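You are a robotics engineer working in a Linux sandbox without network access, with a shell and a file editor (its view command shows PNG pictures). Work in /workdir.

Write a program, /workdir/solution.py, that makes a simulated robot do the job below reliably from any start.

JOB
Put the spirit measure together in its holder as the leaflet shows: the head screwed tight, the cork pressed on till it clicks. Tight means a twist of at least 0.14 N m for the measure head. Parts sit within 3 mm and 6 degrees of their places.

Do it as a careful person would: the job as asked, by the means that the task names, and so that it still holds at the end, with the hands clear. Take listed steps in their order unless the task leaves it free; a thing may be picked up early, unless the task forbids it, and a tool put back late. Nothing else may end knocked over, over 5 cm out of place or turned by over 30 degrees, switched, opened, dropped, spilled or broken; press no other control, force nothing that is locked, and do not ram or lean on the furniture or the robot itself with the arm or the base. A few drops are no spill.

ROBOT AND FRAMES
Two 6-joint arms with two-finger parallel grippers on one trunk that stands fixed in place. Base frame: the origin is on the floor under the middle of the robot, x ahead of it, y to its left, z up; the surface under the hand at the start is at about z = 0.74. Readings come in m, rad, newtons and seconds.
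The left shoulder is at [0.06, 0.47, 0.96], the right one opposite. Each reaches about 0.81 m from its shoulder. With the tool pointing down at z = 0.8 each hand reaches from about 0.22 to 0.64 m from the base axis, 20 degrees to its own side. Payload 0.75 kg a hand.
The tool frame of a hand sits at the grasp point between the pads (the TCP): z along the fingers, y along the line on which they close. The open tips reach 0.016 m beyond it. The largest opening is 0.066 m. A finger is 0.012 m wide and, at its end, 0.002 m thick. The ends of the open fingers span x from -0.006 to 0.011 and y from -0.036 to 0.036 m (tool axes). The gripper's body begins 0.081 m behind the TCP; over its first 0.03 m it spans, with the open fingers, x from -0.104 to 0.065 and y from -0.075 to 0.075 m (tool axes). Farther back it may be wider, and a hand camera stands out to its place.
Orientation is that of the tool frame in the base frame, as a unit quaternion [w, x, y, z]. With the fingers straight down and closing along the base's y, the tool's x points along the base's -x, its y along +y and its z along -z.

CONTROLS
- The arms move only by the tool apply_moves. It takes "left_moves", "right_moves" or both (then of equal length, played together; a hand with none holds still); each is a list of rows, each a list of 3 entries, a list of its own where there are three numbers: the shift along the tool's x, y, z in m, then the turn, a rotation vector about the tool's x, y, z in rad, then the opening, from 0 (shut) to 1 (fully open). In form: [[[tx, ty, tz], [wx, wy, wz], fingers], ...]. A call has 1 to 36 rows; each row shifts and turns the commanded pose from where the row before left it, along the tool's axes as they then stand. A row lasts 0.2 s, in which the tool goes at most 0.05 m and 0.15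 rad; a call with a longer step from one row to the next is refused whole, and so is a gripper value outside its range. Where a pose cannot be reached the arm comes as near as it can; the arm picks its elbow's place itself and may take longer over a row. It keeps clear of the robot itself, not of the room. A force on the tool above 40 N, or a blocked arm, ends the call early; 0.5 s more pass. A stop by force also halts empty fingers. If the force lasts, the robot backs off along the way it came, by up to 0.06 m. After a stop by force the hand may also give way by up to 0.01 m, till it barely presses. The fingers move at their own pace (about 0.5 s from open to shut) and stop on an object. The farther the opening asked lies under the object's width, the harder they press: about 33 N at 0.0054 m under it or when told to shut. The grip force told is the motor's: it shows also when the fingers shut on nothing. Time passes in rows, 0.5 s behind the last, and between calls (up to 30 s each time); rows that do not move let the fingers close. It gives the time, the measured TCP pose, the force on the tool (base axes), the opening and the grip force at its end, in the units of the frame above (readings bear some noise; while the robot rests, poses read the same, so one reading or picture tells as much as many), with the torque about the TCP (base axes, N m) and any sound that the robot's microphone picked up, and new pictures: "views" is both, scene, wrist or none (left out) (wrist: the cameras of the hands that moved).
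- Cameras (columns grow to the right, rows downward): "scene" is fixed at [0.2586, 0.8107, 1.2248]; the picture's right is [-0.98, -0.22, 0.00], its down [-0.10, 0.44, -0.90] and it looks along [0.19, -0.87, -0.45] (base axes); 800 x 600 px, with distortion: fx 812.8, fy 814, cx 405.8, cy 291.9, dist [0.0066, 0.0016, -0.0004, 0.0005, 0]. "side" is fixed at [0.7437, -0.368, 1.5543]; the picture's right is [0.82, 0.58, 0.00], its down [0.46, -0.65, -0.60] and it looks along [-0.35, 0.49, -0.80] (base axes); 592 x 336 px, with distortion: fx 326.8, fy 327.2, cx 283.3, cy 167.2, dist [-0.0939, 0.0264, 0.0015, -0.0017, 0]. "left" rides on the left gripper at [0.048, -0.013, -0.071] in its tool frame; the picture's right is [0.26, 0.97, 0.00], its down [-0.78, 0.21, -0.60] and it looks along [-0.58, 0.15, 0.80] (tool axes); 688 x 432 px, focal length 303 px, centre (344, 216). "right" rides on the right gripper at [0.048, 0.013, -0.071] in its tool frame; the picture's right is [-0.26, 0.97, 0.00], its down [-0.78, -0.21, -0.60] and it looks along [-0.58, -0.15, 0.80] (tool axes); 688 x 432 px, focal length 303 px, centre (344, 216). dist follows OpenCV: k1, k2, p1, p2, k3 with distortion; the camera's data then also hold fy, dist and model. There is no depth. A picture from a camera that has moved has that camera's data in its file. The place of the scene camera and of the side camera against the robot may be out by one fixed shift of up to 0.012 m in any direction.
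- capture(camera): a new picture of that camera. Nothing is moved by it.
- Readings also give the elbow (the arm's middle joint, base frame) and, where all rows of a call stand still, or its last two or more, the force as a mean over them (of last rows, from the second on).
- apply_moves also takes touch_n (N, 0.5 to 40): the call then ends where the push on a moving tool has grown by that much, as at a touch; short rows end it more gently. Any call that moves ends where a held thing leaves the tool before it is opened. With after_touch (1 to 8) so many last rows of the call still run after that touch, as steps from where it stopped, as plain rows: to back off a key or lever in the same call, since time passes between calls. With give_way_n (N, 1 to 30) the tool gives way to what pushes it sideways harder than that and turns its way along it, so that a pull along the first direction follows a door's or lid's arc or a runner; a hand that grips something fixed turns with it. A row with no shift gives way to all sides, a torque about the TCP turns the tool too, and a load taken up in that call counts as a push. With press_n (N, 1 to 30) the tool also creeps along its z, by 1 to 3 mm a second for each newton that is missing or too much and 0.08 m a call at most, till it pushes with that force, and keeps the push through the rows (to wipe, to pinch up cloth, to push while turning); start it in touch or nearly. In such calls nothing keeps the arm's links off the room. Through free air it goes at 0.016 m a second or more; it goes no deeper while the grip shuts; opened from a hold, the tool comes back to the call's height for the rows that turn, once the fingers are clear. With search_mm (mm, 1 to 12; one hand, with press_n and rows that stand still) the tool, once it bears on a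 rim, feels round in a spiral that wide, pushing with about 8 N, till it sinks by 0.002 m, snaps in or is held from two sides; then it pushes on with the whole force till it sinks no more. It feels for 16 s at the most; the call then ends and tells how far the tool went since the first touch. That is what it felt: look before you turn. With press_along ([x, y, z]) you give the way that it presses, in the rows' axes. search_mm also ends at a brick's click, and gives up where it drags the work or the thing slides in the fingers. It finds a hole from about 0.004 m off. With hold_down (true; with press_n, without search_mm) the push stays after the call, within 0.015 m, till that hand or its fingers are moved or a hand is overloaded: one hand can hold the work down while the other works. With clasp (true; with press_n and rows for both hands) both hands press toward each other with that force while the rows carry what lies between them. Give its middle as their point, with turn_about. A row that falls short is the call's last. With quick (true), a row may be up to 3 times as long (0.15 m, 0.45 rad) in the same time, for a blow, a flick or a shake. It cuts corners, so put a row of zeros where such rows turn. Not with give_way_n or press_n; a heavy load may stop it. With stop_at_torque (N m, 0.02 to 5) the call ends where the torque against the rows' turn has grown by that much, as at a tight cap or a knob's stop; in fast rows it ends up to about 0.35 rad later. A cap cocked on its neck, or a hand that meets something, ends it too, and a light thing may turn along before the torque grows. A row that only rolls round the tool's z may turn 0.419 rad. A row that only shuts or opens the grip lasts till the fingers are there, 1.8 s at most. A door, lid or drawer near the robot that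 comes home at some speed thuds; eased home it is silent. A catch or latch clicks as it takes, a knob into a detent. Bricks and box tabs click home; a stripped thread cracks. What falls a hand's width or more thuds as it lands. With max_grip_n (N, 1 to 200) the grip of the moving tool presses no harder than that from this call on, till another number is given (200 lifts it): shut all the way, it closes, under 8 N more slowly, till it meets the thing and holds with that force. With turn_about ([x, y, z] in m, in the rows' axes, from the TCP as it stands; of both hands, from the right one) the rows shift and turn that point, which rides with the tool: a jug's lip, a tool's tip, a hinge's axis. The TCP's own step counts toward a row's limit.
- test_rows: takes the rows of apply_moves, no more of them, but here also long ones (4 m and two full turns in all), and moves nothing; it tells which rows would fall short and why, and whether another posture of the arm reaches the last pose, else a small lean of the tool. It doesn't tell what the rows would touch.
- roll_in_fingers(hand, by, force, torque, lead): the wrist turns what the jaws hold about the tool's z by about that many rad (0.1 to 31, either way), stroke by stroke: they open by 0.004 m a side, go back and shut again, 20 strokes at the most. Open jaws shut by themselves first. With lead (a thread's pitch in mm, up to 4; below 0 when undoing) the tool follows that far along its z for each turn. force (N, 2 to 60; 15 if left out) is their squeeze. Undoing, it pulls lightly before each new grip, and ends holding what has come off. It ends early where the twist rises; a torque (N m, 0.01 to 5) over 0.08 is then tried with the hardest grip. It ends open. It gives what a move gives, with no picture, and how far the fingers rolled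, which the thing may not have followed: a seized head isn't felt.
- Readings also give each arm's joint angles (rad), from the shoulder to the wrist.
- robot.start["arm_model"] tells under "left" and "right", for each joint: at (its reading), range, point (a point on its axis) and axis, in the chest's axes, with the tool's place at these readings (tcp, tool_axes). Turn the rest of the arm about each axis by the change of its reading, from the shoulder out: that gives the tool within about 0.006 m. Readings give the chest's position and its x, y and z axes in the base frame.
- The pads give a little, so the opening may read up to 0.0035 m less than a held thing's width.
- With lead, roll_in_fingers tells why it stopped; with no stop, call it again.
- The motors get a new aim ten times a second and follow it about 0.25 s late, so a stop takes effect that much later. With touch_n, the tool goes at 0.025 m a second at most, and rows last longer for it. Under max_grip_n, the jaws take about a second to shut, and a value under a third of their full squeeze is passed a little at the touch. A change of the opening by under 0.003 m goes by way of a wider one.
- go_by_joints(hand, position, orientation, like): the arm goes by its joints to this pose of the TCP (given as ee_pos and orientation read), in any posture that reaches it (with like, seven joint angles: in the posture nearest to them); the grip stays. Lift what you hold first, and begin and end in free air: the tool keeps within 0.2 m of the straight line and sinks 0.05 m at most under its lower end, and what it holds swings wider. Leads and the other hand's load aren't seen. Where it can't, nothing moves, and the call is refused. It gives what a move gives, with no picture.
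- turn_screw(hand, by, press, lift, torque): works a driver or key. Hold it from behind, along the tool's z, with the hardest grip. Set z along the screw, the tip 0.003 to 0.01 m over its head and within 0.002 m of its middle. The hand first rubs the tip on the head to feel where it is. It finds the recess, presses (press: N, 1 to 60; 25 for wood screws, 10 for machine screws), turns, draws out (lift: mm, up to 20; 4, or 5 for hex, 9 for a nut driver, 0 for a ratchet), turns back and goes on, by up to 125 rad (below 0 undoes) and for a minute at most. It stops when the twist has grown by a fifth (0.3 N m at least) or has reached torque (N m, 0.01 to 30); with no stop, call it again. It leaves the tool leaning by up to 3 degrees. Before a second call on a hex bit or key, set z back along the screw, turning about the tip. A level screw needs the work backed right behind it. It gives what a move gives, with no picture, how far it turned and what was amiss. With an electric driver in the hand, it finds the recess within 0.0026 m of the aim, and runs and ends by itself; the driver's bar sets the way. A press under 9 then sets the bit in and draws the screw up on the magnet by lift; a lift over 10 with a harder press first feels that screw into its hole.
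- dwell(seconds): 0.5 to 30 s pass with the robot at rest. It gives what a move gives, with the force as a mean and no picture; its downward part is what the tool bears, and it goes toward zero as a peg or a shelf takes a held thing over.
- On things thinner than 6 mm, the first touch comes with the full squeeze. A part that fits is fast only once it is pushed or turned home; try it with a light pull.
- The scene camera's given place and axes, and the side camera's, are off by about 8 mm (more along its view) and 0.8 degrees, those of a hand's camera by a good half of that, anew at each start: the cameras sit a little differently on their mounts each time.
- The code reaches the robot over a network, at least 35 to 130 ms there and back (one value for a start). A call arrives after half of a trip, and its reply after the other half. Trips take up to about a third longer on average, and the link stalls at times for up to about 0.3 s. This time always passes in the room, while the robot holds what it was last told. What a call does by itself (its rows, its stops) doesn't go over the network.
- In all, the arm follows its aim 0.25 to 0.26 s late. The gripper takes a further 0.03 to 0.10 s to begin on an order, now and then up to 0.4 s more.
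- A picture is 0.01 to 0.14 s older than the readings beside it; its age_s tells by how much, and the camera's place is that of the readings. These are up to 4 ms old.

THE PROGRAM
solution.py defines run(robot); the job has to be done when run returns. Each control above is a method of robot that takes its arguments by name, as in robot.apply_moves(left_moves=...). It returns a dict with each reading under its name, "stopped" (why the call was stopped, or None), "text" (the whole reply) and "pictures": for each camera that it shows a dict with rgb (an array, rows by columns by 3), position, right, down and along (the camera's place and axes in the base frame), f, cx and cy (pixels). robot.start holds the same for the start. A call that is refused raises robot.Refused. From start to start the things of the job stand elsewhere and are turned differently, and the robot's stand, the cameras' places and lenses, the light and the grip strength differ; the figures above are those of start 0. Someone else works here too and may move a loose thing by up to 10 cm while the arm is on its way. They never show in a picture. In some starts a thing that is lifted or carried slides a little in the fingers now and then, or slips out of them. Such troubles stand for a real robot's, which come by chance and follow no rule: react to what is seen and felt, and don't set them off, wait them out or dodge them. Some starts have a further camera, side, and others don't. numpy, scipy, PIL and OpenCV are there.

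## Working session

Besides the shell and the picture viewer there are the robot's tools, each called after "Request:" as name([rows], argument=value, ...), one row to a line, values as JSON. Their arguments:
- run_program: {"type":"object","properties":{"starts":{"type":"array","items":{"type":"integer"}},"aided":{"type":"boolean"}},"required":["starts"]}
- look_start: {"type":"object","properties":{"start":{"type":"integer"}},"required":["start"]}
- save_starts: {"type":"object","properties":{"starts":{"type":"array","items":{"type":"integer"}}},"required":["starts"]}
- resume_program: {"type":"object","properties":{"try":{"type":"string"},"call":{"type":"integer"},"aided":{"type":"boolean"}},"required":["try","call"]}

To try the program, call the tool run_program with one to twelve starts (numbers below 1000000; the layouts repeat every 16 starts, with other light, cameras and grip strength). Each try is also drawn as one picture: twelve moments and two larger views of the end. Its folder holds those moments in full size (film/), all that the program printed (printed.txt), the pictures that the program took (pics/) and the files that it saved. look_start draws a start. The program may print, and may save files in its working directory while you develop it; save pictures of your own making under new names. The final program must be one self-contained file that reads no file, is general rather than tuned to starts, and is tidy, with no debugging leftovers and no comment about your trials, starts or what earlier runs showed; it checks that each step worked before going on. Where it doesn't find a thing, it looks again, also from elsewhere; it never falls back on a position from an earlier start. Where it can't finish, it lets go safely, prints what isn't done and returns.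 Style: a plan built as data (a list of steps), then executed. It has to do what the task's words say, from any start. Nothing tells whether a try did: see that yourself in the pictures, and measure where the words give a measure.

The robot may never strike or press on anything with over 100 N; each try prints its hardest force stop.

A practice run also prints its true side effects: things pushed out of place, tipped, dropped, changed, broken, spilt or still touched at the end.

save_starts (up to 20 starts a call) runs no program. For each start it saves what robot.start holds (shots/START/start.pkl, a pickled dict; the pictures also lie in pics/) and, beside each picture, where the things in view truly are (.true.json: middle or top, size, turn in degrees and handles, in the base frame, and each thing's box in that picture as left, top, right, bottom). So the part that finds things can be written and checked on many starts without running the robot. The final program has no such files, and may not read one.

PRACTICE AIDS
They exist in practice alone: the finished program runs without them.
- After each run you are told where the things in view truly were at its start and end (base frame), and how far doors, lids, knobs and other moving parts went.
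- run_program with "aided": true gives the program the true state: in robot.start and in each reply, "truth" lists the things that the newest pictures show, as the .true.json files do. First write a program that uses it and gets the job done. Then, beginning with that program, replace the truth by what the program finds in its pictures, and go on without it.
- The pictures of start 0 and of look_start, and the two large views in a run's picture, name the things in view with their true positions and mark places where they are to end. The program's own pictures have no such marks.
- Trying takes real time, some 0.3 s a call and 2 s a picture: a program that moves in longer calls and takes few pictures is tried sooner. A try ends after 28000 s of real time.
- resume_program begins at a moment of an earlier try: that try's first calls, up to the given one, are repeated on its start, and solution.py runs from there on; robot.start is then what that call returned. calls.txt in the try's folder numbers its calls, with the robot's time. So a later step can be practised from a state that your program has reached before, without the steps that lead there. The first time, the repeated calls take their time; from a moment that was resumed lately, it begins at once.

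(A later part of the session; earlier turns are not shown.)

```bash
cd /workdir; cat src/30_vision.py src/40_shapes.py
```

```text
# ---------------------------------------------------------------- pictures and outlines

WIRE_RADIUS = 0.6 * MM


def camera_pose(shot):
    left, _, right = np.linalg.svd(np.array([shot["right"], shot["down"], shot["along"]]).T)
    return pose(left @ right, shot["position"])


def sample(image, pixels, outside=0.0):
    """The image's values at an array of (column, row) places."""
    count = pixels.size // 2
    places = np.zeros((count // 256 + 1, 256, 2), np.float32)
    places.reshape(-1, 2)[:count] = np.clip(pixels.reshape(-1, 2), -99, 9999)
    values = cv2.remap(image, places, None, cv2.INTER_LINEAR, borderValue=(outside,) * 4)
    return values.reshape((-1,) + image.shape[2:])[:count].reshape(pixels.shape[:-1] + image.shape[2:])


def lattice(*axes):
    return np.stack(np.meshgrid(*axes, indexing="ij"), -1).reshape(-1, len(axes)).astype(float)


def span(reach, step):
    return np.arange(-round(reach / step), round(reach / step) + 1) * step


class Picture:
    """A picture, its camera's pose, and how near the robot itself comes at each pixel."""

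    def __init__(self, shot):
        self.focal = np.float32([shot["f"], shot.get("fy", shot["f"])])
        self.centre = np.float32([shot["cx"], shot["cy"]]) - 0.5
        rgb = np.ascontiguousarray(shot["rgb"])
        if "dist" in shot:
            lens = np.vstack([np.c_[np.diag(self.focal), self.centre], UP])
            rgb = cv2.undistort(rgb, lens, np.array(shot["dist"], float))
        self.image = cv2.GaussianBlur(rgb.astype(np.float32), (0, 0), 0.7)
        self.pose = camera_pose(shot)
        self.cover = np.full(rgb.shape[:2], 9.0, np.float32)
        self.arm, self.postures, self.maps = None, {}, {}

    def pixels(self, seen):
        """Pixels of points given in the camera's frame."""
        return seen[..., :2] / np.maximum(seen[..., 2:], 0.005) * self.focal + self.centre

    def shows(self, seen):
        return (seen[..., 2] > 0.02) & (sample(self.cover, self.pixels(seen), -999.0) > seen[..., 2])

    def update(self):
        """Set the camera's pose, and what the robot hides, by the arms' present calibration."""
        if self.arm:
            self.pose = self.arm.camera_at(self.q)
        self.cover[:], self.maps = 9.0, {}
        for arm, (q, jaws) in self.postures.items():
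            self.hide_behind(apply(arm.tool_at(q), hand_hulls(arm.side, jaws)))
            if arm is not self.arm:
                self.hide_behind(limb_hulls(arm, q))
        return self

    @property
    def q(self):
        return self.postures[self.arm][0]

    def moved(self, camera):
        """The same picture, taken to be from another pose of its camera."""
        other = copy.copy(self)
        other.pose = camera
        return other

    def masked(self, hulls=(), robot=True):
        """The same picture with more of it hidden, or with the robot in plain view."""
        other = copy.copy(self)
        other.cover, other.maps = np.where(robot, self.cover, np.float32(9)), {}
        other.hide_behind(hulls)
        return other

    def hide_behind(self, hulls):
        for hull in hulls:
            seen = apply(inverse(self.pose), hull)
            if seen[:, 2].min() > 0.004:
                mask = np.zeros(self.cover.shape, np.uint8)
                corners = cv2.convexHull(np.clip(self.pixels(seen), -5000, 5000).astype(np.int32))
                cv2.fillConvexPoly(mask, corners, 1)
                cv2.polylines(mask, [corners], True, 1, 5)
                np.minimum(self.cover, seen[:, 2].min(), out=self.cover, where=mask > 0)

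    def directions(self, blur):
        """At each pixel, the direction of the edges nearby as a doubled angle, and whether the robot leaves it free."""
        if blur not in self.maps:
            gx, gy = (cv2.Sobel(self.image, -1, *order, scale=1 / 8) for order in ((1, 0), (0, 1)))
            doubled = np.dstack([(gx * gx - gy * gy).sum(2), 2 * (gx * gy).sum(2)])
            strength, free = np.hypot(doubled[..., :1], doubled[..., 1:]), self.cover[..., None] > 8
            spread = cv2.GaussianBlur(free * np.dstack([doubled, strength]) / (strength + 40), (0, 0), blur)
            self.maps = {blur: free * np.dstack([spread[..., :2] / (spread[..., 2:] + 0.25), free])}
        return self.maps[blur]

    def edges(self, pixels, normals, reach):
        """How far along its normal each pixel is from the likeliest edge, and how clear that edge is."""
        along = span(reach + 2, 0.5)
        sideways = normals[:, ::-1] * [1, -1]
        strips = sample(self.image, pixels[:, None, None] + along[:, None, None] * normals[:, None, None]
                        + np.array([-1.5, 0, 1.5])[:, None] * sideways[:, None, None])
        across = np.linalg.norm((strips[:, 3:] - strips[:, :-3]).mean(2), axis=2) / 1.5
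        skew = np.linalg.norm(strips[:, 2:-2, 2] - strips[:, 2:-2, 0], axis=2) / 3
        middle, places = across[:, 1:-1], along[2:-3] + 0.25
        peak = (middle >= across[:, :-2]) & (middle > across[:, 2:]) & (middle > 2 * skew[:, 1:])
        clarity = peak * middle ** 2 / (middle ** 2 + 16)
        best, rows = (clarity * np.exp(-0.5 * (places / (0.6 * reach)) ** 2)).argmax(1), np.arange(len(pixels))
        a, b, c = (across[rows, best + k] for k in range(3))
        return places[best] + np.clip(0.25 * (a - c) / np.minimum(a - 2 * b + c, -1e-6), -0.5, 0.5), clarity[rows, best]


class Shape:
    """A thing's form in its own frame, given in millimetres.

    profile: (radius, height) round a turned part; rings (radius, height), sides (radius, height,
    radius, height), lines and wires (points along them): the edges that show; faces: parallelograms that hide;
    solids: (half length, half width, bottom, top) of boxes, or (radius, bottom, top) of cylinders.
    """

    def __init__(self, profile=(), rings=(), sides=(), lines=(), wires=(), faces=(), solids=()):
        profile = np.reshape(profile, (-1, 2)) * MM
        self.cones = np.c_[profile[:-1], profile[1:]]
        self.rings = np.reshape(rings, (-1, 2)) * MM
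        self.sides = np.reshape(sides, (-1, 4)) * MM
        self.lines = np.reshape(lines, (-1, 2, 3)) * MM
        self.wires = [np.multiply(wire, MM) for wire in wires]
        faces = np.reshape(faces, (-1, 3, 3)) * MM
        u, v = faces[:, 1] - faces[:, 0], faces[:, 2] - faces[:, 0]
        self.corners, self.flatten = faces[:, 0], np.linalg.inv(np.stack([u, v, np.cross(u, v)], 1))
        self.solids = [np.multiply(solid, MM) for solid in solids]

    def outline(self, eye, spacing):
        """Points and directions along all edges, hidden or not, for an eye in the thing's frame."""
        lines, facing, points, directions = list(self.lines), bearing(eye), [], []
        for r0, z0, r1, z1 in self.sides:
            cosine = (r0 + (r1 - r0) * (eye[2] - z0) / (z1 - z0)) / (norm(eye[:2]) + 1e-9)
            for sign in (-1, 1) if abs(cosine) < 1 else ():
                lines.append(np.array([[r0, 0, z0], [r1, 0, z1]]) @ about_z(facing + sign * np.arccos(cosine)).T)
        for a, b in lines:
            count = max(1, round(norm(b - a) / spacing))
            points.append(a + np.outer((np.arange(count) + 0.5) / count, b - a))
            directions.append(np.tile(unit(b - a), (count, 1)))
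        for radius, z in self.rings:
            angles = facing + np.linspace(0, 2 * np.pi, max(8, int(2 * np.pi * radius / spacing)), endpoint=False)
            points.append(np.c_[radius * np.cos(angles), radius * np.sin(angles), np.full(len(angles), z)])
            directions.append(np.c_[-np.sin(angles), np.cos(angles), 0 * angles])
        for wire in self.wires:
            every = max(1, round(spacing / norm(wire[1] - wire[0])))
            along, ways = wire[::every], unit(np.gradient(wire, axis=0))[::every]
            points += [along + sign * WIRE_RADIUS * unit(np.cross(ways, eye - along)) for sign in (-1, 1)]
            directions += [ways, ways]
        return np.vstack(points), np.vstack(directions)

    def hides(self, points, eye):
        """Which points the thing hides from the eye."""
        rays, hidden = eye - points, np.zeros(len(points), bool)
        least = 0.6 * MM / np.linalg.norm(rays, axis=1)
        with np.errstate(all="ignore"):
            r0, z0, r1, z1 = self.cones.T[..., None]
            z1 = z1 + 2e-5 * (z1 == z0)
            slope = (r1 - r0) / (z1 - z0)
            radius = r0 + slope * (points[:, 2] - z0)
            a = (rays[:, :2] ** 2).sum(1) - (slope * rays[:, 2]) ** 2
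            b = (points[:, :2] * rays[:, :2]).sum(1) - radius * slope * rays[:, 2]
            root = np.sqrt(b * b - a * ((points[:, :2] ** 2).sum(1) - radius ** 2))
            for t in ((-b - root) / a, (root - b) / a):
                share = (points[:, 2] + t * rays[:, 2] - z0) / (z1 - z0)
                hidden |= ((t > least) & (t < 1) & (share > 0) & (share < 1)).any(0)
            start, way = (points - self.corners[:, None]) @ self.flatten, rays @ self.flatten
            t = -start[..., 2] / way[..., 2]
            hit = start[..., :2] + t[..., None] * way[..., :2]
            return hidden | ((t > least) & (t < 1) & (np.abs(hit - 0.5) < 0.5).all(2)).any(0)

    def distance(self, points):
        """How far points in the thing's frame are from it."""
        nearest = np.full(len(points), 9.0)
        for *half, bottom, top in self.solids:
            level = np.abs(points[:, :2]) if len(half) == 2 else np.hypot(points[:, :1], points[:, 1:2])
            out = np.c_[level - half, np.maximum(bottom - points[:, 2], points[:, 2] - top)]
            nearest = np.minimum(nearest, np.linalg.norm(np.maximum(out, 0), axis=1) + np.minimum(out.max(1), 0))
        return nearest

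    def clouds(self):
        """Points round each of the solids."""
        clouds = []
        for *half, bottom, top in self.solids:
            level = (lattice([-1, 1], np.linspace(-1, 1, 7)) * half if len(half) == 2 else
                     np.array([about_z(angle)[:2, 0] for angle in np.arange(12) * np.pi / 6]) * half)
            clouds.append(np.vstack([np.c_[level, np.full(len(level), z)] for z in np.linspace(bottom, top, 3)]))
        return clouds


class Sight:
    """A shape as one picture should show it; `frame` and the frames of `others` are in the camera's."""

    def __init__(self, picture, shape, frame, others=()):
        self.picture, self.shape, self.frame, self.others = picture, shape, frame, others

    def trace(self, spacing=4, everywhere=False):
        """Find the visible points of the outline, their pixels and their normals."""
        eye = inverse(self.frame)[:3, 3]
        points, directions = self.shape.outline(eye, spacing * norm(eye) / self.picture.focal[0])
        seen = apply(self.frame, points)
        keep = (everywhere | self.picture.shows(seen)) & ~self.shape.hides(points, eye)
        for shape, frame in self.others:
            keep[keep] = ~shape.hides(apply(inverse(frame), seen[keep]), inverse(frame)[:3, 3])
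        self.points, self.seen = points[keep], seen[keep]
        self.pixels = self.picture.pixels(self.seen)
        ahead = self.picture.pixels(apply(self.frame, self.points + 1e-4 * directions[keep]))
        self.normals = unit(ahead - self.pixels)[:, ::-1] * [-1, 1]
        return self

    def match(self, shifts, blur):
        """For many shifts in the camera's frame: the outline's summed agreement with the edges, and its points in view."""
        x, y = self.normals.T
        weights = np.zeros((len(x), 3, 2), np.float32)
        weights[:, 0, 0], weights[:, 1, 0], weights[:, 2, 1] = x * x - y * y, 2 * x * y, 1
        seen, maps, sums = self.seen.astype(np.float32), self.picture.directions(blur), []
        for batch in np.array_split(shifts.astype(np.float32), len(shifts) * len(seen) // 100000 + 1):
            values = sample(maps, self.picture.pixels(batch[:, None] + seen))
            sums.append(values.reshape(len(batch), -1) @ weights.reshape(-1, 2))
        return np.vstack(sums).T


def fit(sights, sigma, reaches, start=None):
    """Find the x, near zero within sigma, for which the outlines sights(x) lie on the pictures' edges.

    Gives x, its information matrix, and for each sight the points on an edge and the points in view.
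    """
    prior = np.diag(1 / np.square(sigma))
    x = np.zeros(len(prior)) if start is None else np.array(start, float)
    for reach in reaches:
        nudged, rows = [sights(x + 1e-6 * axis) for axis in np.eye(len(x))], []
        for k, sight in enumerate(sights(x)):
            picture = sight.trace().picture
            moves = np.array([picture.pixels(apply(other[k].frame, sight.points)) for other in nudged]) - sight.pixels
            rows.append(((moves * sight.normals).sum(2).T / 1e-6, *picture.edges(sight.pixels, sight.normals, reach)))
        slopes, offsets, clarity = (np.concatenate(column) for column in zip(*rows))
        step, scale = np.zeros(len(x)), max(0.5, reach / 4)
        for _ in range(4):
            weights = clarity / (scale ** 2 + (offsets - slopes @ step) ** 2) / 4
            information = slopes.T @ (slopes * weights[:, None]) + prior
            step = np.linalg.solve(information, slopes.T @ (weights * offsets) - prior @ x)
        x = x + step
    tally = np.array([((clear * (np.abs(off - slope @ step) < 0.9)).sum(), len(off)) for slope, off, clear in rows])
    return x, information, tally


def share(tally):
    """The part of an outline that lies on edges; few points in view count for little."""
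    hits, points = np.reshape(tally, (-1, 2)).sum(0)
    return hits / (points + 8)
# ---------------------------------------------------------------- what things look like

def rectangle(a, b, z):
    corners = [(-a, -b, z), (a, -b, z), (a, b, z), (-a, b, z)]
    return list(zip(corners, corners[1:] + corners[:1]))


def block_lines(a, b, bottom, top):
    return rectangle(a, b, bottom) + rectangle(a, b, top) + [(p, p[:2] + (top,)) for p, _ in rectangle(a, b, bottom)]


def walls(a, b, bottom, top):
    return [(p, q, p[:2] + (top,)) for p, q in rectangle(a, b, bottom)]


def lid(a, b, z):
    return [((-a, -b, z), (a, -b, z), (-a, b, z))]


def coil(radius, bottom, top, turns):
    """Points along a spring's wire, which has a flat turn at each end."""
    t = np.arange(-0.9, turns + 0.9, 1 / 64)
    return np.c_[radius * np.cos(2 * np.pi * t), radius * np.sin(2 * np.pi * t), np.interp(t, [0, turns], [bottom, top])]


def finger_edges(sign):
    lines = [((7.5, 0, 17.1), (-0.5, 0, 17.1)), ((-2.1, 0.1, 15.1), (-26, 6.8, -50)), ((8.6, 2.6, 16), (14.3, 15, -12.5))]
    return Shape(lines=np.multiply(lines, [1, sign, 1]))


FINGER_EDGES = {sign: finger_edges(sign) for sign in (-1, 1)}
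FINGER_SECTIONS = [(17, -1.5, 8.5, 0, 2.2), (2, -7, 11.5, 1.5, 8.7), (-14, -13, 15, 3, 15.7), (-30, -19, 19, 4.5, 23),
                   (-41, -23, 27, 5.5, 29), (-54, -28, 29, 7, 33), (-70, -32, 22, 9, 35)]
HAND_BOXES = [((-33, 23), (-75, 75), (-101, -69)), ((-108, -30), (-23, 23), (-142, -102)),
              ((-36, 30), (-28, 28), (-215, -101))]

SHAPES = {
    "holder": Shape(
        lines=rectangle(28.7, 53.7, 7.6) + block_lines(14.5, 37.5, 8, 20) + rectangle(9.5, 32.5, 18) + rectangle(9.5, 32.5, 8),
        faces=lid(28.7, 53.7, 7.6) + walls(14.5, 37.5, 8, 20) + walls(11.5, 34.5, 8, 20) + walls(9.5, 32.5, 8, 18),
        solids=[(29, 54, 0, 9), (14.5, 37.5, 0, 20)]),
    "board": Shape(
        lines=rectangle(99.7, 34.7, 7.7), faces=lid(99.7, 34.7, 7.7), solids=[(100, 35, 0, 8), (72, 8, 0, 21)]),
    "leaflet": Shape(
        lines=[((0, -210, 0), (0, 210, 0)), ((193, -210, 265), (193, 210, 265)),
               ((0, -210, 0), (193, -210, 265)), ((0, 210, 0), (193, 210, 265))],
        faces=[((0, -210, 0), (0, 210, 0), (193, -210, 265))]),
    "body": Shape(
        profile=[(5.8, 10), (5.8, 24), (24, 40), (24, 55), (22.5, 55), (21.7, 46), (9, 46), (9, 93.6), (7.6, 93.6), (7, 46)],
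        rings=[(24.1, 40.2), (24, 55), (22.5, 55.2), (9, 93.6), (7.6, 93.7)], sides=[(24.1, 40, 24.1, 55), (9, 56, 9, 93.6)],
        lines=block_lines(9, 32, 0, 10), faces=lid(9, 32, 10) + walls(9, 32, 0, 10),
        solids=[(9, 32, 0, 10), (24, 26, 56), (9, 0, 94)]),
    "spring": Shape(
        rings=[(5.6, 0.3), (5.6, 21.7)], sides=[(5.5, 0, 5.5, 22)], solids=[(5.8, 0, 22)]),
    "coil": Shape(wires=[coil(5.1, 0.6, 21.4, 5.5)]),
    "plunger": Shape(
        profile=[(0, 0), (2.6, 0), (2.6, 12), (5.8, 14), (5.8, 45), (5.1, 45.6), (0, 45.6)],
        rings=[(2.5, 0.1), (5.8, 14), (5.1, 45.6)], sides=[(2.7, 0, 2.7, 12), (5.85, 14, 5.85, 45)],
        solids=[(2.6, 0, 13), (5.8, 13, 46)]),
    "seal": Shape(
        profile=[(9.7, 0.4), (20.5, 0.4), (20.6, 4.6), (9.7, 4.5), (9.7, 0.4)],
        rings=[(20.5, 0.4), (20.7, 4.8), (9.7, 4.5), (9.7, 0.4)], sides=[(20.6, 0.4, 20.6, 4.8)], solids=[(21, 0, 5)]),
    "chamber": Shape(
        rings=[(21, 0.2), (21, 35.8), (17.8, 35.8)], sides=[(21, 0, 21, 36)], solids=[(21, 0, 36)]),
    "head": Shape(
        profile=[(0, 0.7), (25, 0.7), (25.3, 6), (25.3, 21), (25, 23.5), (23, 25.6), (6.6, 25.6), (6.6, 49.5), (5.2, 51), (0, 51)],
        rings=[(25, 0.7), (25, 23.5), (23.1, 25.6), (6.7, 49.5), (5.2, 51)], sides=[(25.4, 6, 25.4, 21), (6.7, 26, 6.7, 49.5)],
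        solids=[(25.5, 0, 26), (6.5, 0, 51)]),
    "cork": Shape(
        profile=[(6.9, 0), (12.3, 0), (12.3, 9), (9.8, 24), (6.9, 24), (6.9, 0)],
        rings=[(12.3, 0.1), (9.8, 24), (6.9, 24)], sides=[(12.3, 0, 12.3, 9), (12.3, 9, 9.8, 24)], solids=[(12.5, 0, 24)]),
}

# Where a thing's colour shows (radius, height), its brightness, warmth and greenness as logarithms, and their spread.
TINTS = {
    "board": ((26, 8), (5.35, 0.07, 0), (0.4, 0.2, 0.1)),
    "spring": ((2, 11), (4.5, -0.05, 0), (0.6, 0.18, 0.1)),
    "plunger": ((2, 30), (4.2, 0.65, 0.27), (0.8, 0.35, 0.12)),
    "seal": ((15.5, 4), (4.4, 1.2, -0.48), (0.7, 0.4, 0.2)),
    "chamber": ((10, 18), (4.65, -0.25, 0), (0.7, 0.35, 0.15)),
    "head": ((14, 14), (3.4, 0, -0.03), (0.6, 0.25, 0.15)),
    "cork": ((8, 9), (4.4, 0.6, 0.05), (0.6, 0.25, 0.1)),
}
RADIUS = {"body": 0.02, "spring": 0.006, "plunger": 0.006, "seal": 0.021, "chamber": 0.021, "head": 0.025, "cork": 0.012}
HEIGHT = {name: max(solid[-1] for solid in SHAPES[name].solids) for name in RADIUS}
PEG_SPACING, PEG_HEIGHT = 0.061, 0.018


def hand_hulls(side, jaws):
    """The hand as convex pieces, each given by eight corners in the tool's frame."""
    rims = [lattice(section[1:3], np.add(section[3:], jaws / MM / 2), section[:1]) for section in FINGER_SECTIONS]
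    fingers = [np.vstack(pair) * [1, sign, 1] for sign in (-1, 1) for pair in zip(rims, rims[1:])]
    camera = ((38, 66), (-29, -1) if side == "left" else (1, 29), (-98, -67))
    boxes = [np.vstack([lattice(x, y, [end]) for end in z]) for x, y, z in HAND_BOXES + [camera]]
    return np.array(fingers + boxes) * MM


def fill(hull, spacing):
    """Points on the surface of a convex piece."""
    cube = hull.reshape(2, 2, 2, 3)
    lengths = [np.linalg.norm(np.diff(cube, axis=k), axis=-1).max() for k in range(3)]
    steps = lattice(*[np.linspace(0, 1, int(length / spacing) + 2) for length in lengths])
    steps = steps[(steps % 1 == 0).any(1)]
    a, b, c = np.stack([1 - steps, steps], -1).transpose(1, 0, 2)
    return np.einsum("ni,nj,nk,ijkd->nd", a, b, c, cube)


@functools.lru_cache(maxsize=None)
def hand_cloud(side, jaws_mm):
    hulls = hand_hulls(side, jaws_mm * MM)
    return np.vstack([fill(hull, 0.024 if hull[:, 2].max() < -0.1 else 0.013) for hull in hulls])


def limb_hulls(arm, q):
    """The upper arm and the forearm as convex pieces in the room."""
    elbow, wrist, _ = links(q + arm.errors[:6])
    sideways, hulls = about_z(q[0] + arm.errors[0])[:, 1], []
    for a, b in ((0 * elbow, elbow), (elbow, wrist)):
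        rim = lattice([-0.035, 0.035], [-0.04, 0.04]) @ np.array([np.cross(sideways, unit(b - a)), sideways])
        ends = [rim + a + (b - a) * k / 6 for k in range(7)]
        hulls += [np.vstack(pair) for pair in zip(ends, ends[1:])]
    return apply(shifted(twist(arm.errors[6:12]), arm.shoulder), np.array(hulls))
```

```bash
cd /workdir; cat src/50_cell.py src/60_find.py src/75_survey.py
```

```text
# ---------------------------------------------------------------- the work cell

PLATFORM_FRONT, PLATFORM_TOP = 0.19, 0.84
TALLEST = 0.1
NEAREST_LEAFLET = 0.6
LEAFLET_NORMAL = unit(np.array([-265.0, 0, 193.0]))
ARM_GAP = 0.045


def standing(x, y, yaw=0.0, height=0.0):
    return pose(about_z(yaw), (x, y, TABLE + height))


class Cell:
    """The two arms, what is known to stand where, and moves that keep clear of it all."""

    def __init__(self, robot):
        self.robot = robot
        self.arms = left, right = [Arm(robot, side) for side in SIDES]
        left.partner, right.partner = right, left
        self.places = {}
        self.built = ["holder"]
        self.surveyed = False
        self.random = np.random.default_rng(0)

    def picture(self, camera, shot=None):
        reply = {} if shot else self.robot.capture(camera=camera)
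        picture = Picture(shot or reply["pictures"][camera])
        for arm in self.arms:
            arm.heard += str(reply.get("heard", ""))
            q = arm.q
            if arm.side == camera:
                picture.arm, q = arm, backward(shifted(picture.pose @ inverse(arm.mount), -arm.shoulder))
            picture.postures[arm] = q, arm.width
        return picture.update()

    def distance(self, points, ignore=()):
        """How near points come to the furniture and to the things on it."""
        x, _, z = points.T
        nearest = np.maximum(x - PLATFORM_FRONT, z - PLATFORM_TOP).min()
        if "table" not in ignore:
            nearest = min(nearest, z.min() - TABLE - (0 if self.surveyed else TALLEST))
        if not self.surveyed:
            nearest = min(nearest, ((points - (NEAREST_LEAFLET, 0, TABLE)) @ LEAFLET_NORMAL).min())
        for name, frame in self.places.items():
            if name == "leaflet":
                local = apply(inverse(frame), points)
                gaps = np.c_[local @ LEAFLET_NORMAL, np.abs(local[:, 1]) - 0.215, local[:, 2] - 0.27]
                nearest = min(nearest, gaps.max(1).min())
            elif name not in ignore:
                near = points[np.linalg.norm(points - frame[:3, 3], axis=1) < nearest + 0.11]
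                if len(near):
                    nearest = min(nearest, SHAPES[name].distance(apply(inverse(frame), near)).min())
        return float(nearest)

    def hand_points(self, arm, tool):
        return apply(tool, hand_cloud(arm.side, round(max(arm.width, arm.jaws) / MM)))

    def arm_points(self, arm, q):
        tool = arm.tool_at(q)
        points = [self.hand_points(arm, tool), limb_hulls(arm, q)[:, 4:].reshape(-1, 3)]
        return np.vstack(points + ([apply(tool @ arm.held, cloud) for cloud in SHAPES[arm.load].clouds] if arm.load else []))

    def room(self, arm, q, partner):
        """The clearance of a whole arm and its load; `partner` is a tree of the other arm's points."""
        points = self.arm_points(arm, q)
        return min(self.distance(points), partner.query(points, distance_upper_bound=0.15)[0].min() - ARM_GAP)

    def partner_tree(self, arm):
        return cKDTree(self.arm_points(arm.partner, arm.partner.q))

    def home(self, arm):
        sign = np.sign(arm.shoulder[1])
        return arm.joints_for(pose(pointing(-0.3 * sign, 0.3), (0.36, 0.45 * sign, 1.02)))

    def routes(self, arm, goal):
        """Ways to joint angles, each a list of stations, the plain ones first."""
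        def raised(q, by):
            return np.clip(arm.joints_for(shifted(arm.tool_at(q), by)), LOWEST, HIGHEST)

        yield [goal]
        for height in (0.04, 0.08, 0.13):
            ends = [raised(q, UP * height) for q in (arm.q, goal)]
            yield from ([ends[1], goal], [ends[0], goal], ends + [goal])
        for _ in range(60):
            ends = [raised(q, self.random.uniform((-0.05, -0.04, 0), (0.02, 0.04, 0.12))) for q in (arm.q, goal)]
            middle = (ends[0] + ends[1]) / 2
            yield [ends[0], middle + self.random.uniform() * (self.home(arm) - middle), ends[1], goal]

    def path(self, arm, goal):
        """Joint angles along a way that is clear, the more so the farther it is from its ends."""
        partner = self.partner_tree(arm)
        ends = [(arm.tool_at(q)[:3, 3], self.room(arm, q, partner)) for q in (arm.q, goal)]

        def clear(q):
            here = arm.tool_at(q)[:3, 3]
            needed = min([0.03] + [room - 3 * MM + 0.15 * norm(here - end) for end, room in ends])
            return self.room(arm, q, partner) > needed

        for stations in self.routes(arm, goal):
            path = []
            for a, b in zip([arm.q] + stations, stations):
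                distance, angle = apart(forward(a), forward(b))
                count = int(max(distance / 0.033, angle / 0.12, np.abs(b - a).max() / 0.12)) + 1
                path += [a + (b - a) * (k + 1) / count for k in range(count)]
            if all(clear((a + b) / 2) and clear(b) for a, b in zip([arm.q] + path, path)):
                return path
        return None

    def travel(self, arm, goal, jaws=None):
        """Take an arm to joint angles, sending the other one home if it is in the way."""
        arm.jaws = arm.jaws if jaws is None else jaws
        for _ in range(3):
            path = self.room(arm, goal, self.partner_tree(arm)) > 0 and self.path(arm, goal)
            if not path:
                self.park(arm.partner)
                path = self.path(arm, goal)
            if not path:
                raise Trouble(f"the {arm.side} arm finds no clear way")
            if arm.follow(path) and apart(arm.tool, arm.tool_at(goal))[0] < 0.01:
                return
        raise Trouble(f"the {arm.side} arm does not get where it should")

    def park(self, arm):
        if np.abs(arm.q - self.home(arm)).max() > 0.1:
            arm.follow(self.path(arm, self.home(arm)) or [arm.q])

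    def viewpoints(self, arm, target, distances, count=150, tilts=(0, 1.0), spread=0.0):
        """Joint angles with room to spare at which the camera has a point in view, clear of the fingers."""
        camera, partner = arm.camera_in_tool(), self.partner_tree(arm)
        for _ in range(count):
            ray = unit(np.array([spread * self.random.uniform(-1, 1), -0.36, 1]))
            turn = pointing(bearing(target - arm.shoulder) + self.random.uniform(-1.5, 1.5), self.random.uniform(*tilts))
            turn = turn @ about_z(spread * self.random.uniform(-2, 2))
            q = arm.joints_for(pose(turn, target - turn @ apply(camera, ray * self.random.uniform(*distances))))
            if leeway(q) > 0.03 and self.room(arm, q, partner) > 0.03:
                yield q
# ---------------------------------------------------------------- finding things

TINT_AXES = np.array([[1 / 3, 1, -0.5], [1 / 3, 0, 1], [1 / 3, -1, -0.5]])


def sight_of(picture, name, frame, others=None):
    """A thing as a picture should show it, partly hidden by the `others` in front of it."""
    to_camera, eye = inverse(picture.pose), picture.pose[:3, 3]
    ray = unit(frame[:3, 3] - eye)
    near = [(SHAPES[other], to_camera @ place) for other, place in (others or {}).items()
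            if other != name and other in RADIUS and norm(place[:3, 3] - eye - ray * (ray @ (place[:3, 3] - eye))) < 0.14]
    return Sight(picture, SHAPES[name], to_camera @ frame, near)


def tint_match(name, frame, shifts, picture):
    """How well the colours at a thing's place suit it, from 0 to 1, for many shifts."""
    if name not in TINTS:
        return 1.0
    (radius, height), tint, spread = TINTS[name]
    probes = apply(frame, np.array([about_z(k * np.pi / 3) @ (radius, 0, height) for k in range(6)]) * MM)
    colours = sample(picture.image, picture.pixels(apply(inverse(picture.pose), shifts[:, None] + probes)))
    return np.exp(-0.5 * (((np.log(colours + 4) @ TINT_AXES - tint) / spread) ** 2).sum(2)).mean(1)


def scan(name, frame, shifts, pictures, blur, others=None):
    """How well a thing agrees with the pictures at each of many small shifts from a pose."""
    total, count = np.zeros(len(shifts)), 20
    some = frame[:3, 3] + shifts[::len(shifts) // 12 + 1]
    for picture in pictures:
        if name == "leaflet" or picture.shows(apply(inverse(picture.pose), some)).any():
            sight = sight_of(picture, name, frame, others).trace(2.5 * blur, True)
            if len(sight.points):
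                agreement, points = sight.match(shifts @ picture.pose[:3, :3], blur)
                weight = min(1, 40 / len(sight.points))
                total += weight * agreement * (0.3 + 0.7 * tint_match(name, frame, shifts, picture))
                count += weight * points
    return total / count


def peaks(candidates, count, spacing):
    """The best of (score, pose) pairs that lie well apart."""
    best = []
    for score, frame in sorted(candidates, key=lambda pair: -pair[0]):
        if len(best) < count and all(norm(frame[:3, 3] - other[:3, 3]) > spacing for other in best):
            best.append(frame)
    return best


def sweep(name, frames, reach, step, pictures, blur, others=None):
    """The best level shift from each of some poses, as (score, pose) pairs."""
    shifts = lattice(span(reach, step), span(reach, step), [0])
    scores = [scan(name, frame, shifts, pictures, blur, others) for frame in frames]
    return [(score.max(), shifted(frame, shifts[score.argmax()])) for score, frame in zip(scores, frames)]


def refine(name, frame, pictures, sigma, reaches, others=None):
    """Fit a thing's pose, starting from a guess; sigma is along and about its own axes.

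    Gives the pose, its information matrix and the tally of its outline.
    """
    x, information, tally = fit(lambda x: [sight_of(p, name, frame @ twist(x), others) for p in pictures], sigma, reaches)
    return frame @ twist(x), information, tally


def ground(places, name, points):
    """How high above the table a thing would stand at some points; not a number where there is no room for it."""
    heights = np.zeros(len(points))
    for other, place in places.items():
        local = apply(inverse(place), points)
        x, y = np.abs(local[:, :2].T)
        if other == name:
            continue
        if other == "leaflet":
            heights[(local[:, 0] > 0) & (y < 0.21)] = np.nan
        elif other in RADIUS:
            level = points * (1, 1, 0) + UP * middle(other, place)[2]
            heights[SHAPES[other].distance(apply(inverse(place), level)) < min(RADIUS.get(name, 0) - 0.004, 0.008)] = np.nan
        else:
            length, width, _, top = SHAPES[other].solids[0]
            on_peg = (other == "board") & (np.hypot(wrap(x, PEG_SPACING), y) < 0.012) & (x < length)
            heights[(x < length + 0.004) & (y < width + 0.004)] += 0.008 if name in RADIUS else np.nan
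            heights[on_peg] += PEG_HEIGHT - top if name == "seal" else np.nan
    return heights


def middle(name, frame):
    return frame[:3, 3] + frame[:3, 2] * HEIGHT.get(name, 0) / 2


def silhouettes(places):
    """Convex pieces that cover the leaflet and the parts."""
    hulls = [apply(frame, cloud) for name, frame in places.items() if name in RADIUS for cloud in SHAPES[name].clouds]
    if "leaflet" in places:
        for u, v in lattice(np.arange(4), np.arange(-3, 3)):
            hulls.append(apply(places["leaflet"], lattice([u, u + 1], [v, v + 1]) @ [[48.3, 0, 66.3], [0, 70, 0]] * MM))
    return hulls


def freedom(name):
    """How far a fit may shift and turn a thing that stands somewhere."""
    return [0.005] * 3 + [0.01, 0.01, 1e-4 if name in RADIUS and name != "body" else 0.1]


def judge(name, frame, pictures, places):
    """Fit a thing in each picture that shows it well. Gives (picture, pose, information, share) for each."""
    verdicts = []
    for picture in pictures:
        sight = sight_of(picture, name, frame, places).trace()
        whole = len(sight_of(picture, name, frame).trace(everywhere=True).points)
        if len(sight.points) > max(12, whole * (0.55 if name in RADIUS else 0.25)):
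            start = sweep(name, [frame], 0.004, 0.001, [picture], 1.5, places)[0][1]
            fitted, information, tally = refine(name, start, [picture], freedom(name), [4, 3, 2, 2], places)
            tint = np.mean(tint_match(name, fitted, np.zeros((1, 3)), picture))
            verdicts.append((picture, fitted, information, share(tally) * min(1, 0.5 + tint)))
    return verdicts


def upright_rests(name):
    turns = {"leaflet": span(0.36, 0.06), "board": np.arange(15) * np.pi / 15, "body": np.arange(4) * np.pi / 4}
    return [pose(about_z(turn)) for turn in turns.get(name, [0])]


def search(name, rests, centres, pictures, places):
    """The score and the pose of the likeliest place within 0.05 of some centres, for a thing that rests in one of some ways."""
    others = {other: frame for other, frame in places.items() if other != name}
    views = [picture.masked(silhouettes(others)) for picture in pictures]
    step = {"leaflet": 0.007, "board": 0.007, "body": 0.004, "head": 0.004, "seal": 0.004}.get(name, 0.0025)
    levels, shifts = {}, lattice(span(0.05, step), span(0.05, step), [0])
    for centre in centres:
        shifts[:, 2] = ground(others, name, shifts + (*centre, 0))
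        for level in np.unique(shifts[np.isfinite(shifts[:, 2]), 2]):
            free = shifts[shifts[:, 2] == level]
            for rest in rests:
                frame = standing(*centre) @ rest
                scores = scan(name, frame, free, views, max(2.0, step / 0.002))
                levels.setdefault(level, []).append((scores.max(), shifted(frame, free[scores.argmax()])))
    best = []
    for frame in [frame for level, found in levels.items() for frame in peaks(found, 2 if level else 6, 0.02)]:
        turns = span(0.8, 0.1) if name == "body" else span(0.12, 0.03) if name not in RADIUS else [0]
        frames = [pose(about_z(turn) @ frame[:3, :3], frame[:3, 3]) for turn in turns]
        frame = max(sweep(name, frames, 0.008, 0.002, views, 2.0), key=lambda pair: pair[0])[1]
        verdicts = judge(name, frame, pictures, others)
        best.append((sum(verdict[3] for verdict in verdicts) / (len(verdicts) + 0.3), frame))
    return max(best, key=lambda pair: pair[0], default=(0, None))
# ---------------------------------------------------------------- looking round

SEARCH_ORDER = ("leaflet", "board", "seal", "cork", "head", "plunger", "chamber", "body", "spring")
TILES = lattice(np.arange(0.3, 0.75, 0.1), np.arange(-0.45, 0.5, 0.1))
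LEAFLET_TILES = lattice([0.62, 0.72], span(0.3, 0.1))
FOUND = 0.3


def view_quality(picture, camera, spots):
    """How well a camera at some pose, as hampered as in the picture, would show some spots."""
    seen = apply(inverse(camera), spots)
    shown = picture.shows(seen) & picture.shows(seen + 0.025 * camera[2, :3])
    return shown * np.clip((0.6 - np.linalg.norm(seen, axis=1)) / 0.25, 0, 1)


def look_around(cell, tiles, pictures, most):
    """Take up to so many more pictures with each hand, until all the tiles have been seen well."""
    spots = (tiles[:, None] + lattice([-0.025, 0.025], [-0.025, 0.025])).reshape(-1, 2)
    spots = np.c_[spots, np.full(len(spots), TABLE)]
    coverage = sum((view_quality(picture, picture.pose, spots) for picture in pictures), np.zeros(len(spots)))
    for arm in sorted(cell.arms, key=lambda arm: norm(arm.tool[:2, 3] - tiles.mean(0))):
        own = (spots[:, 1] * np.sign(arm.shoulder[1]) > -0.05) | (len(tiles) < len(TILES))
        for _ in range(most):
            wanted = own * np.clip(2.5 - coverage, 0, None) ** 2
            if wanted.mean() < 0.15:
                break
            cell.park(arm.partner)
            targets = spots[cell.random.choice(len(spots), 12, p=wanted / wanted.sum())]
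            options = [q for target in targets for q in cell.viewpoints(arm, target, (0.22, 0.38), 25, (-0.3, 0.7))]
            q = max(options, default=None,
                    key=lambda q: wanted @ view_quality(arm.view, arm.camera_at(q), spots) / (6 + np.abs(q - arm.q).max()))
            if q is not None:
                cell.travel(arm, q, OPENING)
                pictures = pictures + [cell.picture(arm.side)]
                coverage += view_quality(pictures[-1], pictures[-1].pose, spots)
    return pictures


def survey(cell):
    """Calibrate the arms and find everything on the table."""
    calibration = Calibration(cell)
    calibration.run()
    for arm in cell.arms:
        arm.view = calibration.views_of(arm)[-1]
    pictures, doubtful = look_around(cell, TILES, [], 5), {}
    for name in SEARCH_ORDER:
        tiles = LEAFLET_TILES if name == "leaflet" else TILES
        score, frame = search(name, upright_rests(name), tiles, pictures, cell.places)
        log("search", name, score)  #D
        if score > FOUND:
            cell.places[name] = frame
        elif name in RADIUS:
            doubtful[name] = None if frame is None else frame[:3, 3]
    for name in cell.places:
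        if name != "leaflet":
            calibration.add_landmark(name, pictures)
    calibration.solve()
    cell.surveyed = True
    for name, near in doubtful.items():
        recover(cell, name, near)


def rests(name):
    """The ways in which a part can rest on the table, by kind."""
    lying = {"body": (0.009, 0.3), "spring": (0.0057, 0), "plunger": (0.0058, 0), "chamber": (0.021, 0), "cork": (0.0125, 0)}
    kinds = [upright_rests(name)]
    if name in lying:
        height, lean = lying[name]
        flat = pose(about_y(np.pi / 2 - lean), UP * height) @ pose(None, -UP * HEIGHT[name] / 2 * (lean == 0))
        kinds.append([pose(about_z(turn)) @ flat for turn in np.arange(18) * np.pi / 9])
    return kinds


def find_again(cell, name, near):
    """Look for a part that isn't where it was thought to be: round that place first, then all over the table."""
    cell.places.pop(name, None)
    around = [] if near is None else [near[:2] + lattice(span(0.1, 0.1), span(0.1, 0.1))]
    for tiles in around + [TILES, TILES]:
        cell.surveyed = False
        try:
            pictures = look_around(cell, tiles, [], 3 if len(tiles) < len(TILES) else 5)
        finally:
            cell.surveyed = True
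        results = [search(name, kind, tiles, pictures, cell.places) for kind in rests(name)]
        score, frame = max(results, key=lambda pair: pair[0])
        log("find again", name, [r[0] for r in results], None if frame is None else frame[:3, 2:].T)  #D
        if score > FOUND:
            cell.places[name] = frame
            return True
    return False


def recover(cell, name, near):
    if not find_again(cell, name, near):
        raise Trouble(f"the {name} is not to be seen")
```

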